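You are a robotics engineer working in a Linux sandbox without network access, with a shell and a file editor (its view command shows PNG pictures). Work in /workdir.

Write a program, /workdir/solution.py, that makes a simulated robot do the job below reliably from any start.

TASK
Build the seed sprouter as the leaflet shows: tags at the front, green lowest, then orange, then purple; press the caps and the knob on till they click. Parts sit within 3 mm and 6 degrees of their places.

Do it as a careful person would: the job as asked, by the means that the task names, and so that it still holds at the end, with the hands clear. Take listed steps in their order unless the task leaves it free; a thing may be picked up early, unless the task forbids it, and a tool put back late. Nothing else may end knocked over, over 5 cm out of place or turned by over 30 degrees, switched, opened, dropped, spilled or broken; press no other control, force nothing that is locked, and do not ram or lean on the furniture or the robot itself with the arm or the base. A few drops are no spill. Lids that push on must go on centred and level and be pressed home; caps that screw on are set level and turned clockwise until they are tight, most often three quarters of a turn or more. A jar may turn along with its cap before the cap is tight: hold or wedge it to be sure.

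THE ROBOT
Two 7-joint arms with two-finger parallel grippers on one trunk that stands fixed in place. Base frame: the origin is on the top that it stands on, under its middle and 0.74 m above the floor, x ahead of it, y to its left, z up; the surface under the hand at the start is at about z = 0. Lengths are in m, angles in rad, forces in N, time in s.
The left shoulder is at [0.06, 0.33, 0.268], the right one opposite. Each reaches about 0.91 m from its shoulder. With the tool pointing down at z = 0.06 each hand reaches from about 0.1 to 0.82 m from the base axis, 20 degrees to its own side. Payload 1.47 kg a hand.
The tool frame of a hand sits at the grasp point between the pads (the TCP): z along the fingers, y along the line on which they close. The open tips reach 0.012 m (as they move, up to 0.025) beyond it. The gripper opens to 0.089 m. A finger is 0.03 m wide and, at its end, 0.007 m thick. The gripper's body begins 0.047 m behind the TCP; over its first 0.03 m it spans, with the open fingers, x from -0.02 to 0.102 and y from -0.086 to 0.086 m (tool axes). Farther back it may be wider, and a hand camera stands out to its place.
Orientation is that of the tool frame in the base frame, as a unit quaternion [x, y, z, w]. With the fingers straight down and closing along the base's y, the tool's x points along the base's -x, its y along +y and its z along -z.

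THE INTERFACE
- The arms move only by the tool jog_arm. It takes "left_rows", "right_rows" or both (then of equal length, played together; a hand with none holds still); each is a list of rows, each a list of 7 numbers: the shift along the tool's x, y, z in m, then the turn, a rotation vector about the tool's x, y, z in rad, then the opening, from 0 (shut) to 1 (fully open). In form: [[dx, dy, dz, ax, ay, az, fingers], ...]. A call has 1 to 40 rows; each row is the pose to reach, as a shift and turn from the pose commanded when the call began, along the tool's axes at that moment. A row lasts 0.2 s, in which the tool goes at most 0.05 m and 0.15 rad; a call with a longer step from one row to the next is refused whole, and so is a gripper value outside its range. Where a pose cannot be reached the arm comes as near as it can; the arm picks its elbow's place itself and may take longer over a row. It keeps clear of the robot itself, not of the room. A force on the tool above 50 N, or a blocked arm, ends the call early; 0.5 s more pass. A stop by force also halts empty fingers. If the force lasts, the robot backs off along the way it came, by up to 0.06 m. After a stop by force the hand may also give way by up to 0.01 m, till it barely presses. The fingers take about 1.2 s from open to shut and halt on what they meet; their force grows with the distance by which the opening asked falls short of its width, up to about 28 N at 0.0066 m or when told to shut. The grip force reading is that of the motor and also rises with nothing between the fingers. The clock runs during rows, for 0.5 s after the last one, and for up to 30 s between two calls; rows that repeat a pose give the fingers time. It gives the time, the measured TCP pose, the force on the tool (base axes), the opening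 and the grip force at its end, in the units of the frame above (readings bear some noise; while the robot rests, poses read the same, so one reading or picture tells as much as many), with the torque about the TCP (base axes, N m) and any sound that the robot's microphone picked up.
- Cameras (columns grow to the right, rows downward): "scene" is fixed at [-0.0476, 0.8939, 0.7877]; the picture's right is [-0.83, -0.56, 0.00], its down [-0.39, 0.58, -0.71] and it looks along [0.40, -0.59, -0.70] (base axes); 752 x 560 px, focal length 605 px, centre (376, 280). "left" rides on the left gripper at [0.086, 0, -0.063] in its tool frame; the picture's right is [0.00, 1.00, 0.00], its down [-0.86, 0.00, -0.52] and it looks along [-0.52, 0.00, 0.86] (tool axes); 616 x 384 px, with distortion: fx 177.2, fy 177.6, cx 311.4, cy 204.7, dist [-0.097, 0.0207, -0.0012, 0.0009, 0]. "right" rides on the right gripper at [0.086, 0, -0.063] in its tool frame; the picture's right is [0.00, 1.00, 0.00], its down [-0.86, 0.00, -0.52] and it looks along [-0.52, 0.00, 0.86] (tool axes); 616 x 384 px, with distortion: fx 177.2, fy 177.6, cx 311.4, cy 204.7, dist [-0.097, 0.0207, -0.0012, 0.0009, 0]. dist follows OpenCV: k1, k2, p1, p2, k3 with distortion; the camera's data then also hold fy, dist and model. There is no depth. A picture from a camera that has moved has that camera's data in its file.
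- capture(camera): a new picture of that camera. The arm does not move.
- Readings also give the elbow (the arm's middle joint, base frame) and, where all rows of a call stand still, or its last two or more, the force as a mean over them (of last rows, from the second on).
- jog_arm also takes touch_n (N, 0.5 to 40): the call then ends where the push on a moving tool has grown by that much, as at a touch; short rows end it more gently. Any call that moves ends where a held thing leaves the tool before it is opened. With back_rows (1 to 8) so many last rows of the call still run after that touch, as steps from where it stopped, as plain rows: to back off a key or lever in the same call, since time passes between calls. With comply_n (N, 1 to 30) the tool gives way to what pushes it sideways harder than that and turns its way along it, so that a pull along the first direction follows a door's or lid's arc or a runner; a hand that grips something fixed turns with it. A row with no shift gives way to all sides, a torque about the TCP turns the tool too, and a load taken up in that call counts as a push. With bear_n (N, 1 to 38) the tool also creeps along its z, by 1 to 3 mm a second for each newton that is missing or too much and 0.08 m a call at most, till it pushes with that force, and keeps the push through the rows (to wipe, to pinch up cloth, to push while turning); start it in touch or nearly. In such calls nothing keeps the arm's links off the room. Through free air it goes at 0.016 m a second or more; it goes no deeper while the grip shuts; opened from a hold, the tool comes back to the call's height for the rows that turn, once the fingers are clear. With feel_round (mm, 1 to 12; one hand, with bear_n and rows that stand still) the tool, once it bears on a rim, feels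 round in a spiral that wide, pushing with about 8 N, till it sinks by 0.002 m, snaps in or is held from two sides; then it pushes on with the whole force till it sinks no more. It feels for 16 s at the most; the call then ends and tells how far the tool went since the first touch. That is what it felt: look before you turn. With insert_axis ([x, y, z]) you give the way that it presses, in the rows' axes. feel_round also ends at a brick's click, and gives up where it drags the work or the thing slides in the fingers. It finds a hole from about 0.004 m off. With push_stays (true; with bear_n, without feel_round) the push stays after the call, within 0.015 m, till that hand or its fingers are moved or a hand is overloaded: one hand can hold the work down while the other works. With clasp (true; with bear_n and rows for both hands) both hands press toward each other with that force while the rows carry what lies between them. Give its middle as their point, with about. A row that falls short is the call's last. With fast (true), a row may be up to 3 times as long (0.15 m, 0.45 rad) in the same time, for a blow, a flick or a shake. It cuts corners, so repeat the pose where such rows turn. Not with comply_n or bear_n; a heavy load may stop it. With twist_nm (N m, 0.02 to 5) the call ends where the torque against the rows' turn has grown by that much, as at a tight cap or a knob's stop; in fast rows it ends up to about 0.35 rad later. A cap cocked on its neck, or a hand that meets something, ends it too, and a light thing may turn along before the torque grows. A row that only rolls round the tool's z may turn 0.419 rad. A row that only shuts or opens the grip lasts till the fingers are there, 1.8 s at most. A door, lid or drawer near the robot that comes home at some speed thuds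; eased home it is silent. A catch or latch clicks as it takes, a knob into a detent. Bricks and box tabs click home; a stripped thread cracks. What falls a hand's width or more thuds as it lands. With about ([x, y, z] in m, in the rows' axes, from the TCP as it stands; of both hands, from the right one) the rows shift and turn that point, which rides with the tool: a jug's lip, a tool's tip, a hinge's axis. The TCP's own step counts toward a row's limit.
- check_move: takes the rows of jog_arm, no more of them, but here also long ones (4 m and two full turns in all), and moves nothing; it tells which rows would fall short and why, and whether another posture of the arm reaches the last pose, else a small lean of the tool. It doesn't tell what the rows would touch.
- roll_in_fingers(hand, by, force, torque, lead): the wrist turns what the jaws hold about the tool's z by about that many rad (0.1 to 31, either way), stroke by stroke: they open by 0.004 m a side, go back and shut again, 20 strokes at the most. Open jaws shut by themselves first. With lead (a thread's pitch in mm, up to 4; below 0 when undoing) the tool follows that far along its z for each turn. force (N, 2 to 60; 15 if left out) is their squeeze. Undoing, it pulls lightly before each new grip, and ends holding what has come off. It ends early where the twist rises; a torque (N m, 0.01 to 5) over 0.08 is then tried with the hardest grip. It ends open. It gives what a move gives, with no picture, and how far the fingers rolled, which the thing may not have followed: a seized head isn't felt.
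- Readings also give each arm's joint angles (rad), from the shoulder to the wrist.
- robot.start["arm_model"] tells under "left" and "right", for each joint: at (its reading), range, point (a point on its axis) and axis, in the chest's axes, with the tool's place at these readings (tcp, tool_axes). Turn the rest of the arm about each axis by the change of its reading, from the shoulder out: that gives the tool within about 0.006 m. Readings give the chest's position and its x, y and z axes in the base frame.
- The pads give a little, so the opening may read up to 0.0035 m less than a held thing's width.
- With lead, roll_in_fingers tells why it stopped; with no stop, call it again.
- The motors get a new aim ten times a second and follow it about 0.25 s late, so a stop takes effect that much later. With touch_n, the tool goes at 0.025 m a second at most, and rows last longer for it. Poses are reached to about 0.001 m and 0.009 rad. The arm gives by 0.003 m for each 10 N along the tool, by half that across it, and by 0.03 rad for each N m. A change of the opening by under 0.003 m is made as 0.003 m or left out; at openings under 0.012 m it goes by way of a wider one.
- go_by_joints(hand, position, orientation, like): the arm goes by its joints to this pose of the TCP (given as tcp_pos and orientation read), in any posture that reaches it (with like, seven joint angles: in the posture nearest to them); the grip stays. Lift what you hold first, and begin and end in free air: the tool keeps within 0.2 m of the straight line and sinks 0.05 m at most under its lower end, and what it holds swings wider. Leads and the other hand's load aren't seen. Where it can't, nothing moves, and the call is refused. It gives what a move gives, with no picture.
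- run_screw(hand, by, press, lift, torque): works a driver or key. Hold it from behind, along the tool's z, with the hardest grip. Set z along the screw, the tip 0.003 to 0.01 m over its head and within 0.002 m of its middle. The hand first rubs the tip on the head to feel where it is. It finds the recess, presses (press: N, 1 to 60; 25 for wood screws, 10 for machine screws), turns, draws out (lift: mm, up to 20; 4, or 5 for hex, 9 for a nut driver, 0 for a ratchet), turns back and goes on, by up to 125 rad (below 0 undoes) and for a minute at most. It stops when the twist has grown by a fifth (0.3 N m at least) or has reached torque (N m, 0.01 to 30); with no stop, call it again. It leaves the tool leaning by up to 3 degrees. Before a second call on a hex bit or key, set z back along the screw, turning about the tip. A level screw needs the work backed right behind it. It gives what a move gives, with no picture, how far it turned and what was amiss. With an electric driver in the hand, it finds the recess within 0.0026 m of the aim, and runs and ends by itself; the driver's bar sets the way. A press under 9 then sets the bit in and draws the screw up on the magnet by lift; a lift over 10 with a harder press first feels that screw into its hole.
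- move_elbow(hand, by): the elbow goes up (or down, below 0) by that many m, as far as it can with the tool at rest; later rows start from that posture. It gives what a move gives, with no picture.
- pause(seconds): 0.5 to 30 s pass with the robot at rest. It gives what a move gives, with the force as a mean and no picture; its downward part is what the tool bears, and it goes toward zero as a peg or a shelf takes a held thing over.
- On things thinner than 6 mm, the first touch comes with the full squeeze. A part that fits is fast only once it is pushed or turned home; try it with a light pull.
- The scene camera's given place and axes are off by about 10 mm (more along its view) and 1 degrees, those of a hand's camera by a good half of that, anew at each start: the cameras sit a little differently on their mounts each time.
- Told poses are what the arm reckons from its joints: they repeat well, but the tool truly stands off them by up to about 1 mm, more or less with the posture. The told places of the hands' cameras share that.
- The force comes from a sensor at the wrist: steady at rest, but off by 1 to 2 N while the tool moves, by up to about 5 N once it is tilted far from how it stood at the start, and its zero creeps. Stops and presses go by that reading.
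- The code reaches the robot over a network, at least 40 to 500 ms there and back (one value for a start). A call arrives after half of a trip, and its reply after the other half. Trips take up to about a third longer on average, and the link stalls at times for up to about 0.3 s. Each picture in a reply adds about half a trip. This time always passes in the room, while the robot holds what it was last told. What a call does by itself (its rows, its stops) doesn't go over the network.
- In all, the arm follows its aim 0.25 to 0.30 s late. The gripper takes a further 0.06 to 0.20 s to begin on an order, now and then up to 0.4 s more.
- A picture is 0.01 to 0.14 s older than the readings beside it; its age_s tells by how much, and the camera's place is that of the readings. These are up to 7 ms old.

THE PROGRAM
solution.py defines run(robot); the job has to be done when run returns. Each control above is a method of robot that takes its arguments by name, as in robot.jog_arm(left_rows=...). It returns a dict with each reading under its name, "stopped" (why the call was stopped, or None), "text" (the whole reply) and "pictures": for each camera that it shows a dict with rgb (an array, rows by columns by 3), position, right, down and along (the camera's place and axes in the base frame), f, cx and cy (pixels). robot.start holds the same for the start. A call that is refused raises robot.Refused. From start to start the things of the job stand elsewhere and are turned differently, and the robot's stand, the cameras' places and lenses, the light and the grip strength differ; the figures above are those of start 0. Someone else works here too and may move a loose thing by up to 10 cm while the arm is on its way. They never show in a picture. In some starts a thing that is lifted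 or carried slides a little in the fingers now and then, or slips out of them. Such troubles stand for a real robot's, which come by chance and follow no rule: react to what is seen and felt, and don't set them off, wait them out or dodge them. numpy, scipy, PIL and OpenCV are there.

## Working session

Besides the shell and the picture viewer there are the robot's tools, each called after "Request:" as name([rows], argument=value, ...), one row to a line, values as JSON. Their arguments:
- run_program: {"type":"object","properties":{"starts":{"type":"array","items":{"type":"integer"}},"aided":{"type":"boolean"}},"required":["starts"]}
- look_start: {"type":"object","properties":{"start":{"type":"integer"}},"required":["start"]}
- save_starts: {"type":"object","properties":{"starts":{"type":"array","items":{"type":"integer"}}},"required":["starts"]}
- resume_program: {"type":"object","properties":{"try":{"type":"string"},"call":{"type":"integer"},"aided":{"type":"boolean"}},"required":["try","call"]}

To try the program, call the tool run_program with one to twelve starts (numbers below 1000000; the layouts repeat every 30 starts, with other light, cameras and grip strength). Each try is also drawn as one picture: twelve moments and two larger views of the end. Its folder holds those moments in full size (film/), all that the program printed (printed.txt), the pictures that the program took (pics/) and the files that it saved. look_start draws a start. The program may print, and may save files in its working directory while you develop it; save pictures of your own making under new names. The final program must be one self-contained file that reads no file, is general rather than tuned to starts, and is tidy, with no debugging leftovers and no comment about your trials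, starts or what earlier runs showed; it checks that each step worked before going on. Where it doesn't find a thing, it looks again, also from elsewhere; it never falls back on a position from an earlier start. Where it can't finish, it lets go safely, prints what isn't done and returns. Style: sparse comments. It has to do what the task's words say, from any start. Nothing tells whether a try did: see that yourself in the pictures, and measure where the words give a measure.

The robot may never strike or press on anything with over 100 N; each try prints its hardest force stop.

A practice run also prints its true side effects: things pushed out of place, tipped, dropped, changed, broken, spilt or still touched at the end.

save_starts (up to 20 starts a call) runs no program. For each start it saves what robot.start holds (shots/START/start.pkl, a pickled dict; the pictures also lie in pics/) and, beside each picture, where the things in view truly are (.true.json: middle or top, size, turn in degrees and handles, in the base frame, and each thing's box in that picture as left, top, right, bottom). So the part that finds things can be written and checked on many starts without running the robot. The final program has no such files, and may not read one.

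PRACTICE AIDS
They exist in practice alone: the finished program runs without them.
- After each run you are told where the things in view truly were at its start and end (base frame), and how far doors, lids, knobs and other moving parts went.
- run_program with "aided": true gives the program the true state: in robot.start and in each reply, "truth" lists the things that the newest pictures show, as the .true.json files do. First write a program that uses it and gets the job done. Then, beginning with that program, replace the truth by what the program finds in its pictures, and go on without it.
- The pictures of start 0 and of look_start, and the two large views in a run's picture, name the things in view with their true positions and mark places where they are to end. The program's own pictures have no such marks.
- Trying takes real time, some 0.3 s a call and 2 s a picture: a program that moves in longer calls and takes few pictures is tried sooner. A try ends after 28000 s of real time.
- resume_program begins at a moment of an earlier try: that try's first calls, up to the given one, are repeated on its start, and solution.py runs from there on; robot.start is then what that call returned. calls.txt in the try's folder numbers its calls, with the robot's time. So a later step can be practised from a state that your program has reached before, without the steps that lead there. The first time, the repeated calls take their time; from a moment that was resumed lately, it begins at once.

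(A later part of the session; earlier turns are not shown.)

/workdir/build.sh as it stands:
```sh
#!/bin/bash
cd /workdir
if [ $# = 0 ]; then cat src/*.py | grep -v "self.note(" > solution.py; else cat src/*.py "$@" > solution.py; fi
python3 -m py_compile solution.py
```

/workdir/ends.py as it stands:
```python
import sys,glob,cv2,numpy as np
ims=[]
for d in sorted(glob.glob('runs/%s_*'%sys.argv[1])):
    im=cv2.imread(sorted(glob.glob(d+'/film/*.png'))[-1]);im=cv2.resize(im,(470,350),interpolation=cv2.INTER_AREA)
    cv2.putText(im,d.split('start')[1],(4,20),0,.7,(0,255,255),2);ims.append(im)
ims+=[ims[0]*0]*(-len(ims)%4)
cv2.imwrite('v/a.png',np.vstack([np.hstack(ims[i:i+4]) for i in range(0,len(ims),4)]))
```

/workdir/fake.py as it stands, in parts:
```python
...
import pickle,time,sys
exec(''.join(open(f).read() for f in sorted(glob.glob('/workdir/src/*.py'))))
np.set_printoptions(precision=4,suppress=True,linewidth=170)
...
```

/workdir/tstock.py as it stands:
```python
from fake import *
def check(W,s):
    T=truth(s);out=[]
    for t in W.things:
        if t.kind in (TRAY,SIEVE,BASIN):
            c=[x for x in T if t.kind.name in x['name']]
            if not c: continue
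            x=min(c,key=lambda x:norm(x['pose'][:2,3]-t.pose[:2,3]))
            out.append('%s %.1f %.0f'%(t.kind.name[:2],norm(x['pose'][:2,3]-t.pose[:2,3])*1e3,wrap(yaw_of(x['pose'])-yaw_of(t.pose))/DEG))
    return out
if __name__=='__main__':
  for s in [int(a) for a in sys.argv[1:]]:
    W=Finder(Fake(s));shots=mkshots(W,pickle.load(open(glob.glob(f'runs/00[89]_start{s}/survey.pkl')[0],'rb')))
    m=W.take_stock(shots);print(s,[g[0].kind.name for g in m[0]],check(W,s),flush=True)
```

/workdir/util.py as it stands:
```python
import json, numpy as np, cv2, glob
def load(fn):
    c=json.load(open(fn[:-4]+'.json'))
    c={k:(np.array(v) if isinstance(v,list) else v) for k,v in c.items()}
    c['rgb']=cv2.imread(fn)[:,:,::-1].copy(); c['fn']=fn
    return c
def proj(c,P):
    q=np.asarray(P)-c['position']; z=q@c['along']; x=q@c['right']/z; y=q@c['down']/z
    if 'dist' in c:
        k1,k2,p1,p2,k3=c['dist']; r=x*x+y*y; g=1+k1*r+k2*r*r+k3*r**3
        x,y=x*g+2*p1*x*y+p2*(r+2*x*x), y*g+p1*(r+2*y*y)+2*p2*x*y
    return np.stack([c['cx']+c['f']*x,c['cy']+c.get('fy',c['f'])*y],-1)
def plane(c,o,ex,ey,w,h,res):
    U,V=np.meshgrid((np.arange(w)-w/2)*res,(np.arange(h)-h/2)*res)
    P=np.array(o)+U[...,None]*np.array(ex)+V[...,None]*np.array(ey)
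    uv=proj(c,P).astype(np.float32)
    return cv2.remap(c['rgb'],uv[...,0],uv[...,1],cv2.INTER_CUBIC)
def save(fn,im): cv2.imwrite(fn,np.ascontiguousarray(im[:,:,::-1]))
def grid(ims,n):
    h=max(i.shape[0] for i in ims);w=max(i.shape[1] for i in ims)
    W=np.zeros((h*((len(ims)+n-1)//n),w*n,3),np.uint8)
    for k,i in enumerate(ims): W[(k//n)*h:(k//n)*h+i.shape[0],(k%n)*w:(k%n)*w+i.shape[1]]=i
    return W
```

View /workdir/v/a.png

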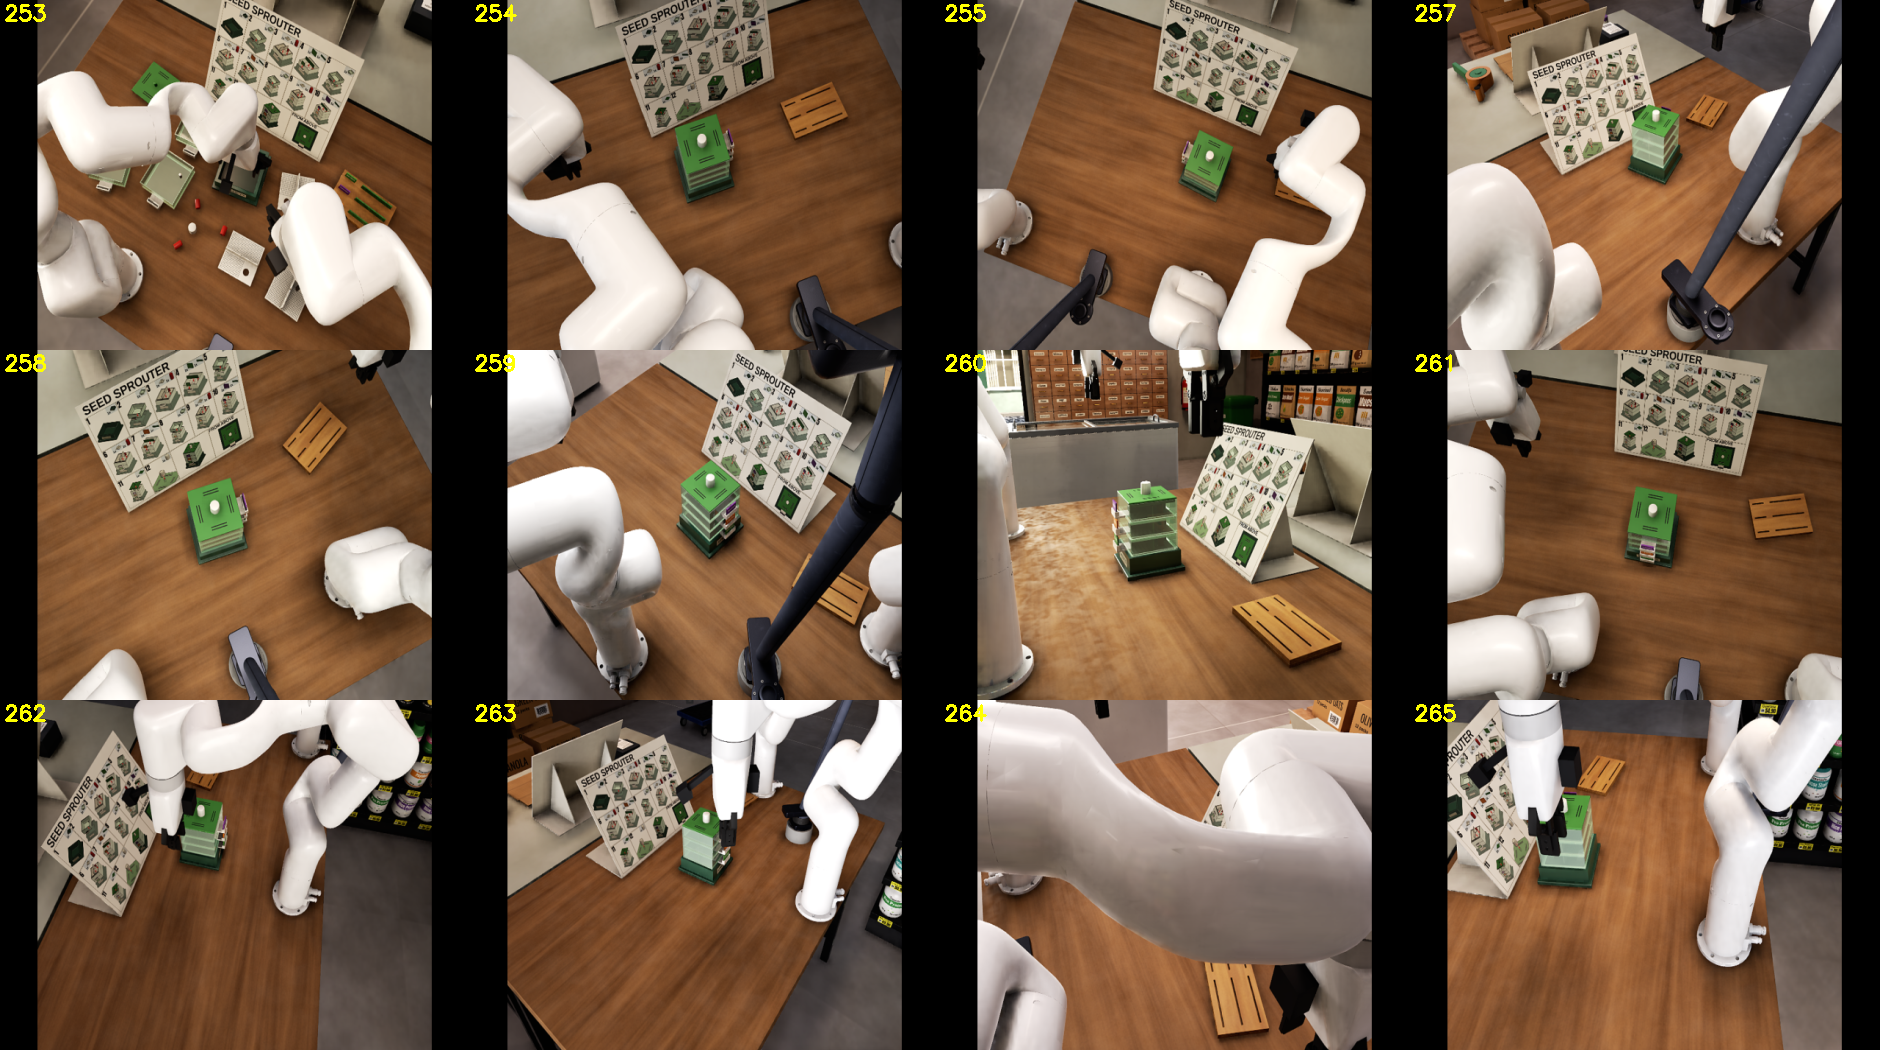

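```bash
cd /workdir && mkdir -p /tmp/old && sed 's#/workdir/src/#/workdir/src_071/#' fake.py > /tmp/old/fake.py && cp tstock.py tmem.py util.py /tmp/old/ && (python3 /tmp/old/tmem.py 051_start177 | tail -2 > /tmp/m1 & python3 tmem.py 051_start177 | tail -2 > /tmp/m2; wait); cat /tmp/m1 /tmp/m2
./build.sh && awk 'length>100' solution.py; grep -n "note\|open(\|pickle\|truth" solution.py; diff solution_071.py solution.py; cp solution.py solution_072.py; rm -rf src_072; cp -r src src_072
```

```text
scan now 389052 peak 467460 cpu 24.1
96a88f704025a26ed9059ebacfd13f29
scan now 354392 peak 354392 cpu 19.3
96a88f704025a26ed9059ebacfd13f29
335,338c335,339
<             centres = apply(inv(self.pose), balls[:, :3])
<             along = np.maximum(rays @ centres.T, 0)
<             inside = along ** 2 - (centres ** 2).sum(1) + (balls[:, 3] + grow) ** 2
<             entry = np.where(inside > 0, along - np.sqrt(abs(inside)), 9).min(1)
---
>             entry = np.full(len(rays), 9.0)
>             for centre, radius in zip(apply(inv(self.pose), balls[:, :3]), balls[:, 3] + grow):
>                 along = np.maximum(rays @ centre, 0)
>                 inside = along ** 2 - centre @ centre + radius ** 2
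>                 entry = np.minimum(entry, np.where(inside > 0, along - np.sqrt(abs(inside)), 9))
500c501
<         self.grid[..., 2] = Boxes(supports).floor(self.grid.reshape(-1, 3)).reshape(len(xs), -1)
---
>         self.grid[..., 2] = list(map(Boxes(supports).floor, self.grid))
529c530,532
<         scores = np.prod([[self.match(c, apply(T, p)) for T in turns] for c, p in paint], 0)
---
>         scores = np.ones((len(turns), *self.grid.shape[:2]), np.float32)
>         for (colour, points), (score, T) in product(paint, zip(scores, turns)):
>             score *= self.match(colour, apply(T, points))
945c948
<     used = Boxes(parts).distance(chart.grid.reshape(-1, 3)).reshape(wood.shape) < 0.05
---
>     used = np.array(list(map(Boxes(parts).distance, chart.grid))) < 0.05
```

Request:
run_program(starts=[266,267,268,269,270,271,272,273,274,283])

```text
start 266: the program ran to its end; ended at 1243 s after 569 calls; force stops 0; side effects: none; picture: runs/072_start266/film.png
truly, at the start (base frame, m): sprouter basin middle [0.41, 0.05, 0.023], turned -90.0 degrees; sprouting tray middle [0.266, 0.237, 0.021], turned 0.0 degrees; seed sieve middle [0.32, -0.128, 0.014], turned -104.0 degrees; sieve divider middle [0.496, -0.34, 0.017], turned -101.0 degrees; mung tag middle [0.591, -0.27, 0.019], turned -101.0 degrees; sprouting tray middle [0.443, 0.227, 0.021], turned -79.0 degrees; seed sieve middle [0.467, -0.115, 0.014], turned -82.0 degrees; sieve divider middle [0.535, -0.347, 0.017], turned -101.0 degrees; lentil tag middle [0.513, -0.254, 0.019], turned -101.0 degrees; seed sieve middle [0.366, -0.27, 0.014], turned -70.0 degrees; sieve divider middle [0.575, -0.355, 0.017], turned -101.0 degrees; radish tag middle [0.552, -0.262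, 0.019], turned -101.0 degrees; sprouting tray middle [0.215, 0.456, 0.021], turned 92.0 degrees; sprouter lid middle [0.621, 0.4, 0.013], turned 123.0 degrees; siphon cap middle [0.247, 0.139, 0.008], turned -11.0 degrees; siphon cap middle [0.297, -0.028, 0.008], turned 120.0 degrees
truly, at the end (base frame, m): sprouter basin middle [0.41, 0.05, 0.023], turned -90.0 degrees; sprouting tray middle [0.399, 0.05, 0.095], turned -90.0 degrees; seed sieve middle [0.412, 0.051, 0.092], turned -90.0 degrees; mung tag middle [0.333, 0.05, 0.064], turned 90.0 degrees; sprouting tray middle [0.398, 0.05, 0.06], turned -90.0 degrees; seed sieve middle [0.41, 0.051, 0.057], turned -90.0 degrees; lentil tag middle [0.333, 0.051, 0.099], turned 90.0 degrees; seed sieve middle [0.412, 0.05, 0.127], turned -90.0 degrees; radish tag middle [0.333, 0.05, 0.134], turned 90.0 degrees; sprouting tray middle [0.399, 0.05, 0.13], turned -90.0 degrees; sprouter lid middle [0.412, 0.051, 0.157], turned 90.0 degrees; siphon cap middle [0.437, 0.025, 0.091], turned 164.0 degrees; siphon cap middle [0.437, 0.024, 0.126], turned 75.0 degrees; lid knob middle [0.412, 0.051, 0.167], turned -34.0 degrees; slotted parts board middle [0.54, -0.323, 0.007], turned -101.0 degrees
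Setback: the cap is not where it was.
The sprouter is built.

start 267: the program ran to its end; ended at 1622 s after 770 calls; force stops 0; side effects: none; picture: runs/072_start267/film.png
truly, at the start (base frame, m): sprouter basin middle [0.391, 0.037, 0.023], turned -85.0 degrees; sprouting tray middle [0.306, 0.222, 0.021], turned -89.0 degrees; seed sieve middle [0.315, -0.115, 0.014], turned -90.0 degrees; sieve divider middle [0.395, -0.348, 0.017], turned -104.0 degrees; mung tag middle [0.494, -0.283, 0.019], turned -104.0 degrees; sprouting tray middle [0.486, 0.258, 0.021], turned -98.0 degrees; seed sieve middle [0.455, -0.128, 0.014], turned -82.0 degrees; sieve divider middle [0.434, -0.358, 0.017], turned -104.0 degrees; lentil tag middle [0.417, -0.264, 0.019], turned -104.0 degrees; seed sieve middle [0.152, -0.062, 0.014], turned 173.0 degrees; sieve divider middle [0.473, -0.368, 0.017], turned -104.0 degrees; radish tag middle [0.456, -0.274, 0.019], turned -104.0 degrees; sprouting tray middle [0.236, 0.464, 0.021], turned 68.0 degrees; sprouter lid middle [0.443, 0.414, 0.013], turned -163.0 degrees; siphon cap middle [0.326, -0.231, 0.008], turned 114.0 degrees; siphon cap middle [0.106, 0.119, 0.008], turned -45.0 degrees
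truly, at the end (base frame, m): sprouter basin middle [0.391, 0.037, 0.023], turned -85.0 degrees; sprouting tray middle [0.379, 0.036, 0.06], turned -85.0 degrees; seed sieve middle [0.391, 0.037, 0.057], turned -85.0 degrees; mung tag middle [0.314, 0.03, 0.064], turned 95.0 degrees; sprouting tray middle [0.379, 0.036, 0.095], turned -85.0 degrees; seed sieve middle [0.392, 0.036, 0.092], turned -85.0 degrees; lentil tag middle [0.314, 0.031, 0.099], turned 95.0 degrees; seed sieve middle [0.392, 0.037, 0.127], turned -86.0 degrees; radish tag middle [0.314, 0.031, 0.134], turned -86.0 degrees; sprouting tray middle [0.379, 0.036, 0.13], turned -86.0 degrees; sprouter lid middle [0.391, 0.038, 0.157], turned 94.0 degrees; siphon cap middle [0.419, 0.013, 0.091], turned -150.0 degrees; siphon cap middle [0.419, 0.013, 0.126], turned -81.0 degrees; lid knob middle [0.391, 0.038, 0.167], turned -132.0 degrees; slotted parts board middle [0.442, -0.334, 0.007], turned -105.0 degrees
Setback: the orange tag left the fingers.
Setback: the left arm did not arrive (stopped in row 5 (left hand): the held thing left the tool; the commanded pose is now the measured one).
Setback: the cap has shifted in the fingers.
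Setback: the cap has shifted in the fingers.
The sprouter is built.

start 268: the program ran to its end; ended at 1171 s after 559 calls; force stops 0; side effects: none; picture: runs/072_start268/film.png
truly, at the start (base frame, m): sprouter basin middle [0.417, 0.254, 0.023], turned -93.0 degrees; sprouting tray middle [0.258, 0.408, 0.021], turned 89.0 degrees; seed sieve middle [0.315, 0.085, 0.014], turned -90.0 degrees; sieve divider middle [0.42, -0.078, 0.017], turned -107.0 degrees; mung tag middle [0.522, -0.019, 0.019], turned -107.0 degrees; sprouting tray middle [0.481, 0.462, 0.021], turned -96.0 degrees; seed sieve middle [0.478, 0.104, 0.014], turned 86.0 degrees; sieve divider middle [0.458, -0.09, 0.017], turned -107.0 degrees; lentil tag middle [0.446, 0.005, 0.019], turned -107.0 degrees; seed sieve middle [0.269, -0.094, 0.014], turned -74.0 degrees; sieve divider middle [0.497, -0.102, 0.017], turned -107.0 degrees; radish tag middle [0.484, -0.007, 0.019], turned -107.0 degrees; sprouting tray middle [0.218, 0.612, 0.021], turned -150.0 degrees; sprouter lid middle [0.397, 0.654, 0.013], turned 157.0 degrees; siphon cap middle [0.195, 0.295, 0.008], turned 58.0 degrees; siphon cap middle [0.195, 0.13, 0.008], turned 14.0 degrees
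truly, at the end (base frame, m): sprouter basin middle [0.417, 0.254, 0.023], turned -93.0 degrees; sprouting tray middle [0.405, 0.255, 0.095], turned -93.0 degrees; seed sieve middle [0.418, 0.255, 0.092], turned -93.0 degrees; sieve divider middle [0.417, 0.254, 0.06], turned -93.0 degrees; mung tag middle [0.339, 0.258, 0.064], turned -93.0 degrees; sprouting tray middle [0.405, 0.255, 0.06], turned -93.0 degrees; seed sieve middle [0.417, 0.254, 0.057], turned -93.0 degrees; sieve divider middle [0.417, 0.254, 0.095], turned -93.0 degrees; lentil tag middle [0.339, 0.258, 0.099], turned -93.0 degrees; seed sieve middle [0.417, 0.254, 0.127], turned -93.0 degrees; sieve divider middle [0.417, 0.255, 0.13], turned -93.0 degrees; radish tag middle [0.339, 0.258, 0.134], turned -93.0 degrees; sprouting tray middle [0.404, 0.255, 0.13], turned -93.0 degrees; sprouter lid middle [0.416, 0.254, 0.157], turned 87.0 degrees; siphon cap middle [0.441, 0.227, 0.126], turned 26.0 degrees; siphon cap middle [0.442, 0.227, 0.056], turned 158.0 degrees
The sprouter is built.

start 269: the program ran to its end; ended at 1279 s after 575 calls; force stops 0; side effects: none; picture: runs/072_start269/film.png
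truly, at the start (base frame, m): sprouter basin middle [0.5, -0.06, 0.023], turned 180.0 degrees; sprouting tray middle [0.641, 0.132, 0.021], turned -165.0 degrees; seed sieve middle [0.369, 0.191, 0.014], turned 55.0 degrees; sieve divider middle [0.169, -0.064, 0.017], turned 173.0 degrees; mung tag middle [0.246, -0.153, 0.019], turned 173.0 degrees; sprouting tray middle [0.711, -0.07, 0.021], turned -154.0 degrees; seed sieve middle [0.171, -0.245, 0.014], turned 86.0 degrees; sieve divider middle [0.165, -0.103, 0.017], turned 173.0 degrees; lentil tag middle [0.256, -0.074, 0.019], turned 173.0 degrees; seed sieve middle [0.182, 0.047, 0.014], turned -157.0 degrees; sieve divider middle [0.16, -0.143, 0.017], turned 173.0 degrees; radish tag middle [0.251, -0.114, 0.019], turned 173.0 degrees; sprouting tray middle [0.83, 0.153, 0.021], turned 92.0 degrees; sprouter lid middle [0.872, -0.161, 0.013], turned 1.0 degrees; siphon cap middle [0.355, 0.011, 0.008], turned -107.0 degrees; siphon cap middle [0.443, -0.168, 0.008], turned -164.0 degrees
truly, at the end (base frame, m): sprouter basin middle [0.5, -0.06, 0.023], turned 180.0 degrees; sprouting tray middle [0.501, -0.047, 0.095], turned 180.0 degrees; seed sieve middle [0.5, -0.06, 0.057], turned 180.0 degrees; mung tag middle [0.501, 0.018, 0.064], turned 180.0 degrees; sprouting tray middle [0.5, -0.048, 0.06], turned 180.0 degrees; seed sieve middle [0.502, -0.06, 0.127], turned 180.0 degrees; lentil tag middle [0.501, 0.018, 0.099], turned 0.0 degrees; seed sieve middle [0.501, -0.06, 0.092], turned 180.0 degrees; radish tag middle [0.501, 0.019, 0.134], turned 0.0 degrees; sprouting tray middle [0.501, -0.047, 0.13], turned 180.0 degrees; sprouter lid middle [0.501, -0.059, 0.157], turned 90.0 degrees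; siphon cap middle [0.475, -0.085, 0.126], turned 51.0 degrees; lid knob middle [0.501, -0.059, 0.167], turned 138.0 degrees; leaflet middle [0.519, -0.339, 0.133], turned 178.0 degrees; leaflet middle [0.52, -0.692, 0.133], turned 0.0 degrees
Setback: the sieve does not go in.
The sprouter is built.

start 270: the program ran to its end; ended at 1145 s after 551 calls; force stops 0; side effects: none; picture: runs/072_start270/film.png
truly, at the start (base frame, m): sprouter basin middle [0.382, 0.185, 0.023], turned -173.0 degrees; sprouting tray middle [0.248, 0.37, 0.021], turned -93.0 degrees; seed sieve middle [0.26, 0.033, 0.014], turned -96.0 degrees; sieve divider middle [0.386, -0.23, 0.017], turned -72.0 degrees; mung tag middle [0.434, -0.122, 0.019], turned -72.0 degrees; sprouting tray middle [0.417, 0.385, 0.021], turned -180.0 degrees; seed sieve middle [0.425, 0.017, 0.014], turned -96.0 degrees; sieve divider middle [0.424, -0.217, 0.017], turned -72.0 degrees; lentil tag middle [0.359, -0.147, 0.019], turned -72.0 degrees; seed sieve middle [0.197, -0.127, 0.014], turned -104.0 degrees; sieve divider middle [0.462, -0.205, 0.017], turned -72.0 degrees; radish tag middle [0.397, -0.135, 0.019], turned -72.0 degrees; sprouting tray middle [0.233, 0.563, 0.021], turned -90.0 degrees; sprouter lid middle [0.42, 0.595, 0.013], turned 66.0 degrees; siphon cap middle [0.236, 0.219, 0.008], turned -57.0 degrees; siphon cap middle [0.218, 0.152, 0.008], turned 169.0 degrees
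truly, at the end (base frame, m): sprouter basin middle [0.334, 0.202, 0.023], turned -173.0 degrees; sprouting tray middle [0.333, 0.214, 0.06], turned -173.0 degrees; seed sieve middle [0.334, 0.202, 0.057], turned -173.0 degrees; sieve divider middle [0.333, 0.201, 0.13], turned 7.0 degrees; mung tag middle [0.325, 0.28, 0.064], turned 7.0 degrees; sprouting tray middle [0.333, 0.214, 0.095], turned -173.0 degrees; seed sieve middle [0.334, 0.202, 0.092], turned -173.0 degrees; lentil tag middle [0.325, 0.279, 0.099], turned 7.0 degrees; seed sieve middle [0.333, 0.201, 0.127], turned -173.0 degrees; radish tag middle [0.325, 0.279, 0.134], turned 7.0 degrees; sprouting tray middle [0.332, 0.214, 0.13], turned -173.0 degrees; sprouter lid middle [0.333, 0.202, 0.157], turned 7.0 degrees; siphon cap middle [0.312, 0.173, 0.091], turned 29.0 degrees; siphon cap middle [0.311, 0.173, 0.126], turned -89.0 degrees; lid knob middle [0.333, 0.202, 0.167], turned 65.0 degrees; leaflet middle [0.597, 0.23, 0.133], turned -91.0 degrees
Setback: a basin close by had to be found again.
The sprouter is built.

start 271: the program ran to its end; ended at 1525 s after 589 calls; force stops 0; side effects: none; picture: runs/072_start271/film.png
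truly, at the start (base frame, m): sprouter basin middle [0.393, 0.078, 0.023], turned -90.0 degrees; sprouting tray middle [0.296, 0.258, 0.021], turned 173.0 degrees; seed sieve middle [0.342, -0.078, 0.014], turned -107.0 degrees; sieve divider middle [0.359, -0.372, 0.017], turned -56.0 degrees; mung tag middle [0.378, -0.256, 0.019], turned -56.0 degrees; sprouting tray middle [0.475, 0.246, 0.021], turned -100.0 degrees; seed sieve middle [0.585, -0.251, 0.014], turned 115.0 degrees; sieve divider middle [0.393, -0.35, 0.017], turned -56.0 degrees; lentil tag middle [0.311, -0.3, 0.019], turned -56.0 degrees; seed sieve middle [0.499, -0.085, 0.014], turned -87.0 degrees; sieve divider middle [0.426, -0.328, 0.017], turned -56.0 degrees; radish tag middle [0.344, -0.278, 0.019], turned -56.0 degrees; sprouting tray middle [0.203, 0.432, 0.021], turned -94.0 degrees; sprouter lid middle [0.656, 0.403, 0.013], turned 121.0 degrees; siphon cap middle [0.121, -0.104, 0.008], turned -148.0 degrees; siphon cap middle [0.271, 0.044, 0.008], turned 102.0 degrees
truly, at the end (base frame, m): sprouter basin middle [0.393, 0.078, 0.023], turned -90.0 degrees; sprouting tray middle [0.381, 0.079, 0.095], turned -90.0 degrees; seed sieve middle [0.392, 0.079, 0.057], turned -90.0 degrees; sieve divider middle [0.394, 0.079, 0.13], turned 90.0 degrees; mung tag middle [0.316, 0.077, 0.064], turned -90.0 degrees; sprouting tray middle [0.381, 0.078, 0.06], turned -90.0 degrees; seed sieve middle [0.393, 0.079, 0.127], turned -90.0 degrees; lentil tag middle [0.317, 0.078, 0.099], turned 90.0 degrees; seed sieve middle [0.393, 0.079, 0.092], turned -90.0 degrees; radish tag middle [0.315, 0.079, 0.134], turned -90.0 degrees; sprouting tray middle [0.381, 0.079, 0.13], turned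 -90.0 degrees; sprouter lid middle [0.394, 0.079, 0.157], turned 90.0 degrees; siphon cap middle [0.42, 0.053, 0.091], turned -147.0 degrees; siphon cap middle [0.42, 0.053, 0.126], turned -162.0 degrees; lid knob middle [0.394, 0.079, 0.167], turned 8.0 degrees; slotted parts board middle [0.379, -0.329, 0.007], turned -56.0 degrees
Setback: the cap is not where it was.
The sprouter is built.

start 272: the program ran to its end; ended at 1079 s after 481 calls; force stops 0; side effects: none; picture: runs/072_start272/film.png
truly, at the start (base frame, m): sprouter basin middle [0.405, 0.162, 0.023], turned 7.0 degrees; sprouting tray middle [0.313, 0.325, 0.021], turned -90.0 degrees; seed sieve middle [0.188, 0.062, 0.014], turned 20.0 degrees; sieve divider middle [0.56, -0.216, 0.017], turned -91.0 degrees; mung tag middle [0.642, -0.131, 0.019], turned -91.0 degrees; sprouting tray middle [0.488, 0.325, 0.021], turned -90.0 degrees; seed sieve middle [0.449, -0.08, 0.014], turned 114.0 degrees; sieve divider middle [0.6, -0.217, 0.017], turned -91.0 degrees; lentil tag middle [0.562, -0.129, 0.019], turned -91.0 degrees; seed sieve middle [0.258, -0.148, 0.014], turned -80.0 degrees; sieve divider middle [0.64, -0.218, 0.017], turned -91.0 degrees; radish tag middle [0.602, -0.13, 0.019], turned -91.0 degrees; sprouting tray middle [0.309, 0.505, 0.021], turned 144.0 degrees; sprouter lid middle [0.566, 0.49, 0.013], turned -115.0 degrees; siphon cap middle [0.498, 0.025, 0.008], turned 8.0 degrees; siphon cap middle [0.213, -0.044, 0.008], turned 18.0 degrees
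truly, at the end (base frame, m): sprouter basin middle [0.405, 0.162, 0.023], turned 7.0 degrees; sprouting tray middle [0.406, 0.15, 0.06], turned 7.0 degrees; seed sieve middle [0.405, 0.163, 0.057], turned 7.0 degrees; mung tag middle [0.414, 0.085, 0.064], turned 7.0 degrees; sprouting tray middle [0.407, 0.15, 0.095], turned 7.0 degrees; seed sieve middle [0.405, 0.163, 0.092], turned 7.0 degrees; sieve divider middle [0.404, 0.163, 0.095], turned -173.0 degrees; lentil tag middle [0.415, 0.085, 0.099], turned 7.0 degrees; seed sieve middle [0.406, 0.162, 0.127], turned 7.0 degrees; sieve divider middle [0.406, 0.162, 0.13], turned 7.0 degrees; radish tag middle [0.415, 0.084, 0.134], turned 7.0 degrees; sprouting tray middle [0.407, 0.15, 0.13], turned 7.0 degrees; sprouter lid middle [0.406, 0.161, 0.157], turned -83.0 degrees; siphon cap middle [0.428, 0.191, 0.126], turned 104.0 degrees; siphon cap middle [0.428, 0.191, 0.091], turned 153.0 degrees; lid knob middle [0.406, 0.161, 0.167], turned -17.0 degrees
The sprouter is built.

start 273: the program ran to its end; ended at 1238 s after 552 calls; force stops 0; side effects: none; picture: runs/072_start273/film.png
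truly, at the start (base frame, m): sprouter basin middle [0.369, 0.06, 0.023], turned -84.0 degrees; sprouting tray middle [0.324, 0.221, 0.021], turned -88.0 degrees; seed sieve middle [0.329, -0.123, 0.014], turned 68.0 degrees; sieve divider middle [0.544, -0.326, 0.017], turned -87.0 degrees; mung tag middle [0.62, -0.236, 0.019], turned -87.0 degrees; sprouting tray middle [0.495, 0.217, 0.021], turned -91.0 degrees; seed sieve middle [0.493, -0.136, 0.014], turned -91.0 degrees; sieve divider middle [0.584, -0.325, 0.017], turned -87.0 degrees; lentil tag middle [0.54, -0.24, 0.019], turned -87.0 degrees; seed sieve middle [0.423, -0.31, 0.014], turned -63.0 degrees; sieve divider middle [0.624, -0.323, 0.017], turned -87.0 degrees; radish tag middle [0.58, -0.238, 0.019], turned -87.0 degrees; sprouting tray middle [0.268, 0.389, 0.021], turned 26.0 degrees; sprouter lid middle [0.56, 0.429, 0.013], turned 82.0 degrees; siphon cap middle [0.513, 0.014, 0.008], turned -26.0 degrees; siphon cap middle [0.193, 0.032, 0.008], turned -178.0 degrees
truly, at the end (base frame, m): sprouter basin middle [0.369, 0.06, 0.023], turned -84.0 degrees; sprouting tray middle [0.357, 0.059, 0.06], turned -84.0 degrees; seed sieve middle [0.369, 0.06, 0.057], turned -84.0 degrees; sieve divider middle [0.37, 0.061, 0.06], turned 96.0 degrees; mung tag middle [0.292, 0.053, 0.064], turned 96.0 degrees; sprouting tray middle [0.357, 0.058, 0.095], turned -84.0 degrees; seed sieve middle [0.37, 0.059, 0.092], turned -84.0 degrees; sieve divider middle [0.371, 0.059, 0.095], turned 96.0 degrees; lentil tag middle [0.292, 0.052, 0.099], turned -84.0 degrees; seed sieve middle [0.37, 0.059, 0.127], turned -84.0 degrees; sieve divider middle [0.37, 0.059, 0.13], turned -84.0 degrees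; radish tag middle [0.292, 0.052, 0.134], turned 96.0 degrees; sprouting tray middle [0.358, 0.058, 0.13], turned -84.0 degrees; sprouter lid middle [0.37, 0.06, 0.157], turned 6.0 degrees; siphon cap middle [0.399, 0.036, 0.126], turned -29.0 degrees; siphon cap middle [0.398, 0.036, 0.091], turned -164.0 degrees
Setback: the tray is not where it was.
The sprouter is built.

start 274: the program ran to its end; ended at 1476 s after 580 calls; force stops 0; side effects: none; picture: runs/072_start274/film.png
truly, at the start (base frame, m): sprouter basin middle [0.348, -0.018, 0.023], turned -91.0 degrees; sprouting tray middle [0.126, 0.182, 0.021], turned -176.0 degrees; seed sieve middle [0.257, -0.168, 0.014], turned -91.0 degrees; sieve divider middle [0.483, -0.366, 0.017], turned -111.0 degrees; mung tag middle [0.589, -0.314, 0.019], turned -111.0 degrees; sprouting tray middle [0.384, 0.164, 0.021], turned -173.0 degrees; seed sieve middle [0.4, -0.182, 0.014], turned -88.0 degrees; sieve divider middle [0.521, -0.381, 0.017], turned -111.0 degrees; lentil tag middle [0.514, -0.285, 0.019], turned -111.0 degrees; seed sieve middle [0.248, -0.35, 0.014], turned -88.0 degrees; sieve divider middle [0.558, -0.395, 0.017], turned -111.0 degrees; radish tag middle [0.552, -0.299, 0.019], turned -111.0 degrees; sprouting tray middle [0.256, 0.387, 0.021], turned -68.0 degrees; sprouter lid middle [0.518, 0.398, 0.013], turned 83.0 degrees; siphon cap middle [0.117, -0.102, 0.008], turned -122.0 degrees; siphon cap middle [0.179, -0.04, 0.008], turned -81.0 degrees
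truly, at the end (base frame, m): sprouter basin middle [0.348, -0.018, 0.023], turned -91.0 degrees; sprouting tray middle [0.336, -0.018, 0.095], turned -91.0 degrees; seed sieve middle [0.348, -0.019, 0.092], turned -91.0 degrees; sieve divider middle [0.348, -0.017, 0.06], turned -92.0 degrees; mung tag middle [0.271, -0.016, 0.064], turned 89.0 degrees; sprouting tray middle [0.336, -0.018, 0.06], turned -91.0 degrees; seed sieve middle [0.348, -0.017, 0.057], turned -91.0 degrees; sieve divider middle [0.348, -0.018, 0.095], turned -91.0 degrees; lentil tag middle [0.27, -0.017, 0.099], turned 89.0 degrees; seed sieve middle [0.349, -0.019, 0.127], turned -91.0 degrees; sieve divider middle [0.349, -0.019, 0.13], turned -92.0 degrees; radish tag middle [0.27, -0.017, 0.134], turned 88.0 degrees; sprouting tray middle [0.335, -0.018, 0.13], turned -91.0 degrees; sprouter lid middle [0.347, -0.018, 0.157], turned -1.0 degrees; lid knob middle [0.347, -0.018, 0.167], turned -94.0 degrees; slotted parts board middle [0.529, -0.357, 0.007], turned -111.0 degrees
Setback: the divider does not go in.
Setback: the tray left the fingers.
The sprouter is built.

start 283: the program ran to its end; ended at 1160 s after 550 calls; force stops 0; side effects: none; picture: runs/072_start283/film.png
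truly, at the start (base frame, m): sprouter basin middle [0.453, 0.151, 0.023], turned -82.0 degrees; sprouting tray middle [0.317, 0.338, 0.021], turned -92.0 degrees; seed sieve middle [0.257, 0.049, 0.014], turned -177.0 degrees; sieve divider middle [0.5, -0.224, 0.017], turned -98.0 degrees; mung tag middle [0.591, -0.148, 0.019], turned -98.0 degrees; sprouting tray middle [0.486, 0.323, 0.021], turned -85.0 degrees; seed sieve middle [0.48, -0.021, 0.014], turned 108.0 degrees; sieve divider middle [0.54, -0.229, 0.017], turned -98.0 degrees; lentil tag middle [0.512, -0.137, 0.019], turned -98.0 degrees; seed sieve middle [0.253, -0.104, 0.014], turned -93.0 degrees; sieve divider middle [0.579, -0.234, 0.017], turned -98.0 degrees; radish tag middle [0.551, -0.143, 0.019], turned -98.0 degrees; sprouting tray middle [0.277, 0.512, 0.021], turned -75.0 degrees; sprouter lid middle [0.547, 0.523, 0.013], turned -7.0 degrees; siphon cap middle [0.314, 0.227, 0.008], turned -143.0 degrees; siphon cap middle [0.292, 0.126, 0.008], turned 5.0 degrees
truly, at the end (base frame, m): sprouter basin middle [0.453, 0.151, 0.023], turned -82.0 degrees; sprouting tray middle [0.442, 0.15, 0.095], turned -82.0 degrees; seed sieve middle [0.454, 0.152, 0.092], turned -82.0 degrees; sieve divider middle [0.453, 0.152, 0.06], turned -82.0 degrees; mung tag middle [0.377, 0.141, 0.064], turned 98.0 degrees; sprouting tray middle [0.441, 0.15, 0.06], turned -82.0 degrees; seed sieve middle [0.454, 0.152, 0.057], turned -82.0 degrees; sieve divider middle [0.454, 0.152, 0.095], turned 98.0 degrees; lentil tag middle [0.377, 0.141, 0.099], turned -82.0 degrees; seed sieve middle [0.454, 0.151, 0.127], turned -82.0 degrees; sieve divider middle [0.455, 0.151, 0.13], turned 98.0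 degrees; radish tag middle [0.378, 0.141, 0.134], turned -82.0 degrees; sprouting tray middle [0.442, 0.15, 0.13], turned -82.0 degrees; sprouter lid middle [0.454, 0.151, 0.157], turned -82.0 degrees; siphon cap middle [0.484, 0.129, 0.126], turned 163.0 degrees; siphon cap middle [0.483, 0.13, 0.056], turned -30.0 degrees
The sprouter is built.
```

```bash
cd /workdir; python3 ends.py 072; cmp solution.py solution_072.py && cmp solution.py runs/072_start270/solution.py && echo "same file"; grep -l "no click" runs/072_*/printed.txt; ls runs/072_start270/film; ls runs/072_start270/pics | grep png | head -60 | tr '\n' ' '; cat tcrop.py
```

```text
same file
00_0s.png
01_36s.png
02_78s.png
03_129s.png
04_196s.png
05_254s.png
06_378s.png
07_471s.png
08_650s.png
09_891s.png
10_989s.png
11_1145s.png
000_left.png 000_right.png 000_scene.png 008_left.png 011_left.png 015_left.png 017_left.png 021_right.png 024_right.png 026_right.png 030_right.png 033_left.png 035_left.png 038_left.png 042_left.png 046_right.png 048_right.png 052_right.png 054_right.png 059_left.png 064_right.png 069_left.png 071_left.png 074_left.png 076_left.png 080_right.png 082_right.png 097_right.png 099_right.png 113_right.png 117_left.png 119_left.png 134_right.png 137_right.png 139_right.png 152_right.png 155_right.png 158_right.png 174_right.png 177_right.png 191_left.png 193_left.png 201_left.png 206_left.png 209_left.png 211_left.png 220_left.png 225_left.png 232_left.png 234_left.png 242_left.png 258_left.png 288_left.png 291_left.png 298_left.png 303_left.png 305_right.png 308_right.png 317_right.png 322_right.png import cv2,json,glob,sys,numpy as np
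d='runs/'+sys.argv[1];a,b=int(sys.argv[2]),int(sys.argv[3]);C=np.array([float(x) for x in sys.argv[4:7]]);R=float(sys.argv[7]);st=int(sys.argv[8]) if len(sys.argv)>8 else 1
ims=[];N=200
for f in sorted(glob.glob(d+'/pics/*_[lr]*.png'),key=lambda f:int(f.split('/')[-1].split('_')[0])):
    n=int(f.split('/')[-1].split('_')[0])
    if not a<=n<=b: continue
    j=json.load(open(f[:-3]+'json'));g=np.linspace(R,-R,N)
    P=C+np.stack([*np.meshgrid(g,g,indexing='ij'),np.zeros((N,N))],-1)
    q=(P-j['position'])@np.array([j['right'],j['down'],j['along']]).T
    v=j['position']-C
    if q[N//2,N//2,2]<.03 or np.hypot(*v[:2])>v[2]*.9: continue
    uv=cv2.projectPoints(q.reshape(-1,3),np.zeros(3),np.zeros(3),np.array([[j['f'],0,j['cx']],[0,j['fy'],j['cy']],[0,0,1]]),np.array(j['dist']))[0].reshape(N,N,2)
    im=cv2.remap(cv2.imread(f),np.float32(uv),None,cv2.INTER_CUBIC);cv2.putText(im,'%d'%n,(2,14),0,.55,(0,0,255),2);ims.append(im)
print(len(ims));ims=ims[::st][-18:];ims+=[ims[0]*0]*(-len(ims)%6)
cv2.imwrite('v/a.png',np.vstack([np.hstack(ims[i:i+6]) for i in range(0,len(ims),6)]))
```

View /workdir/v/a.png

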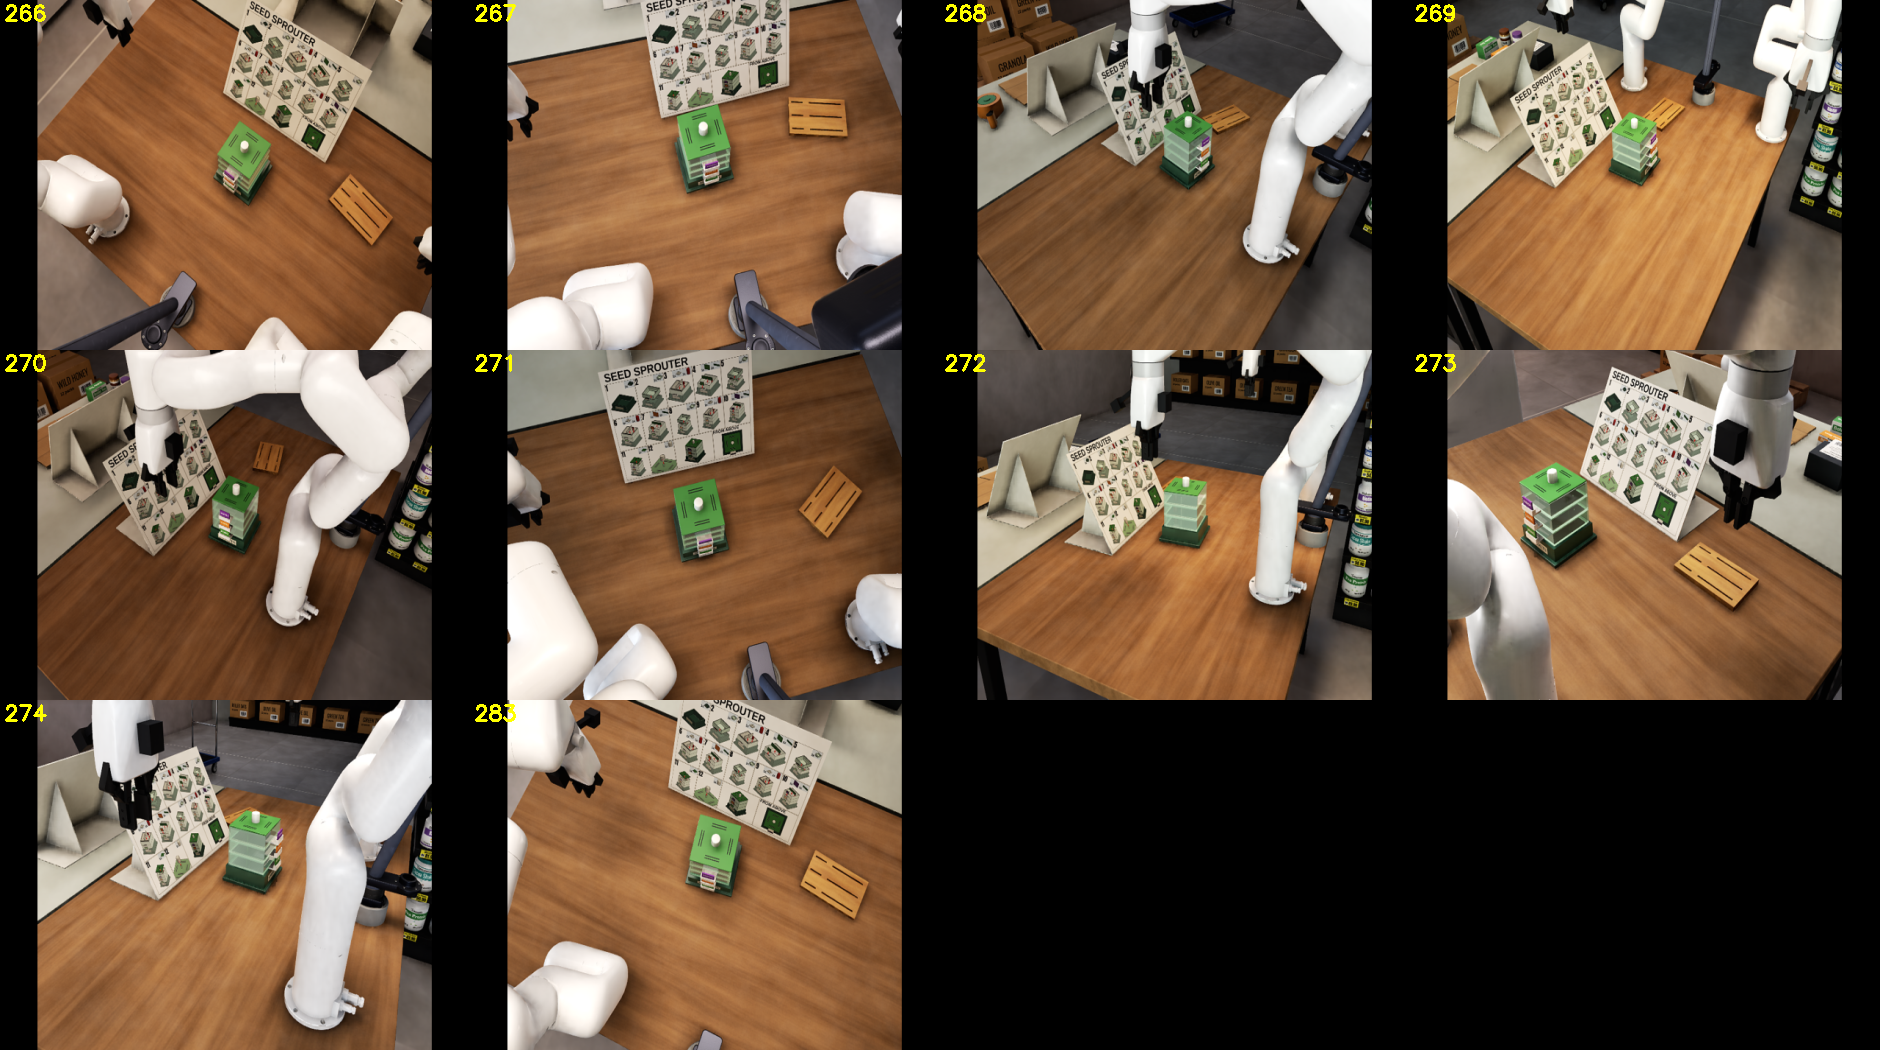

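View /workdir/runs/072_start270/film.png

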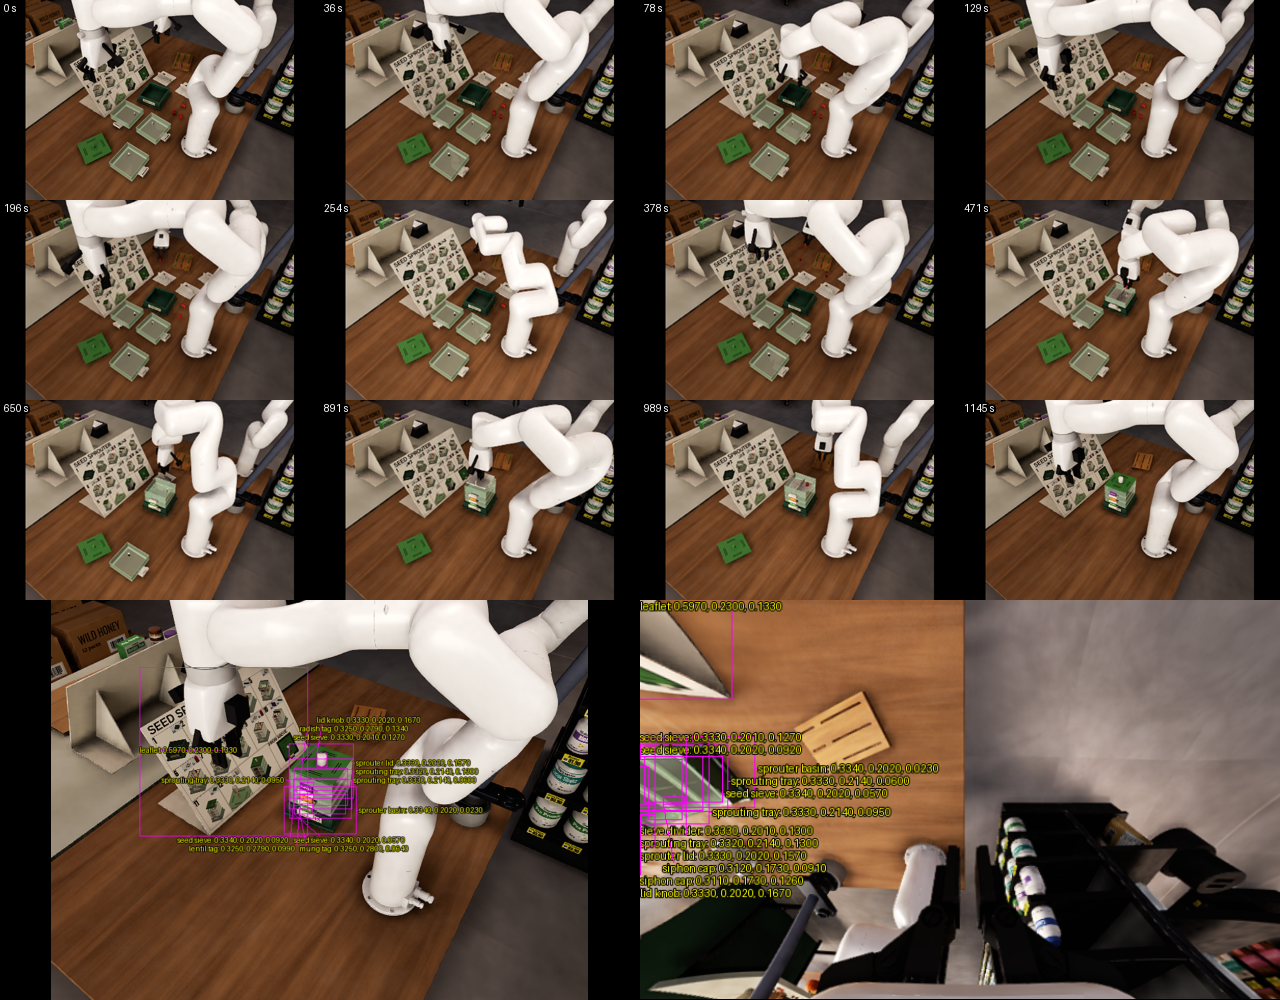

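```bash
cd /workdir && cmp solution.py solution_072.py && echo "identical to tested build" && python3 -m py_compile solution.py && echo compiles && wc -l solution.py && grep -nE "open\(|imread|imwrite|pickle|np\.load|np\.save|truth" solution.py | head
```

```text
identical to tested build
compiles
1958 solution.py
```

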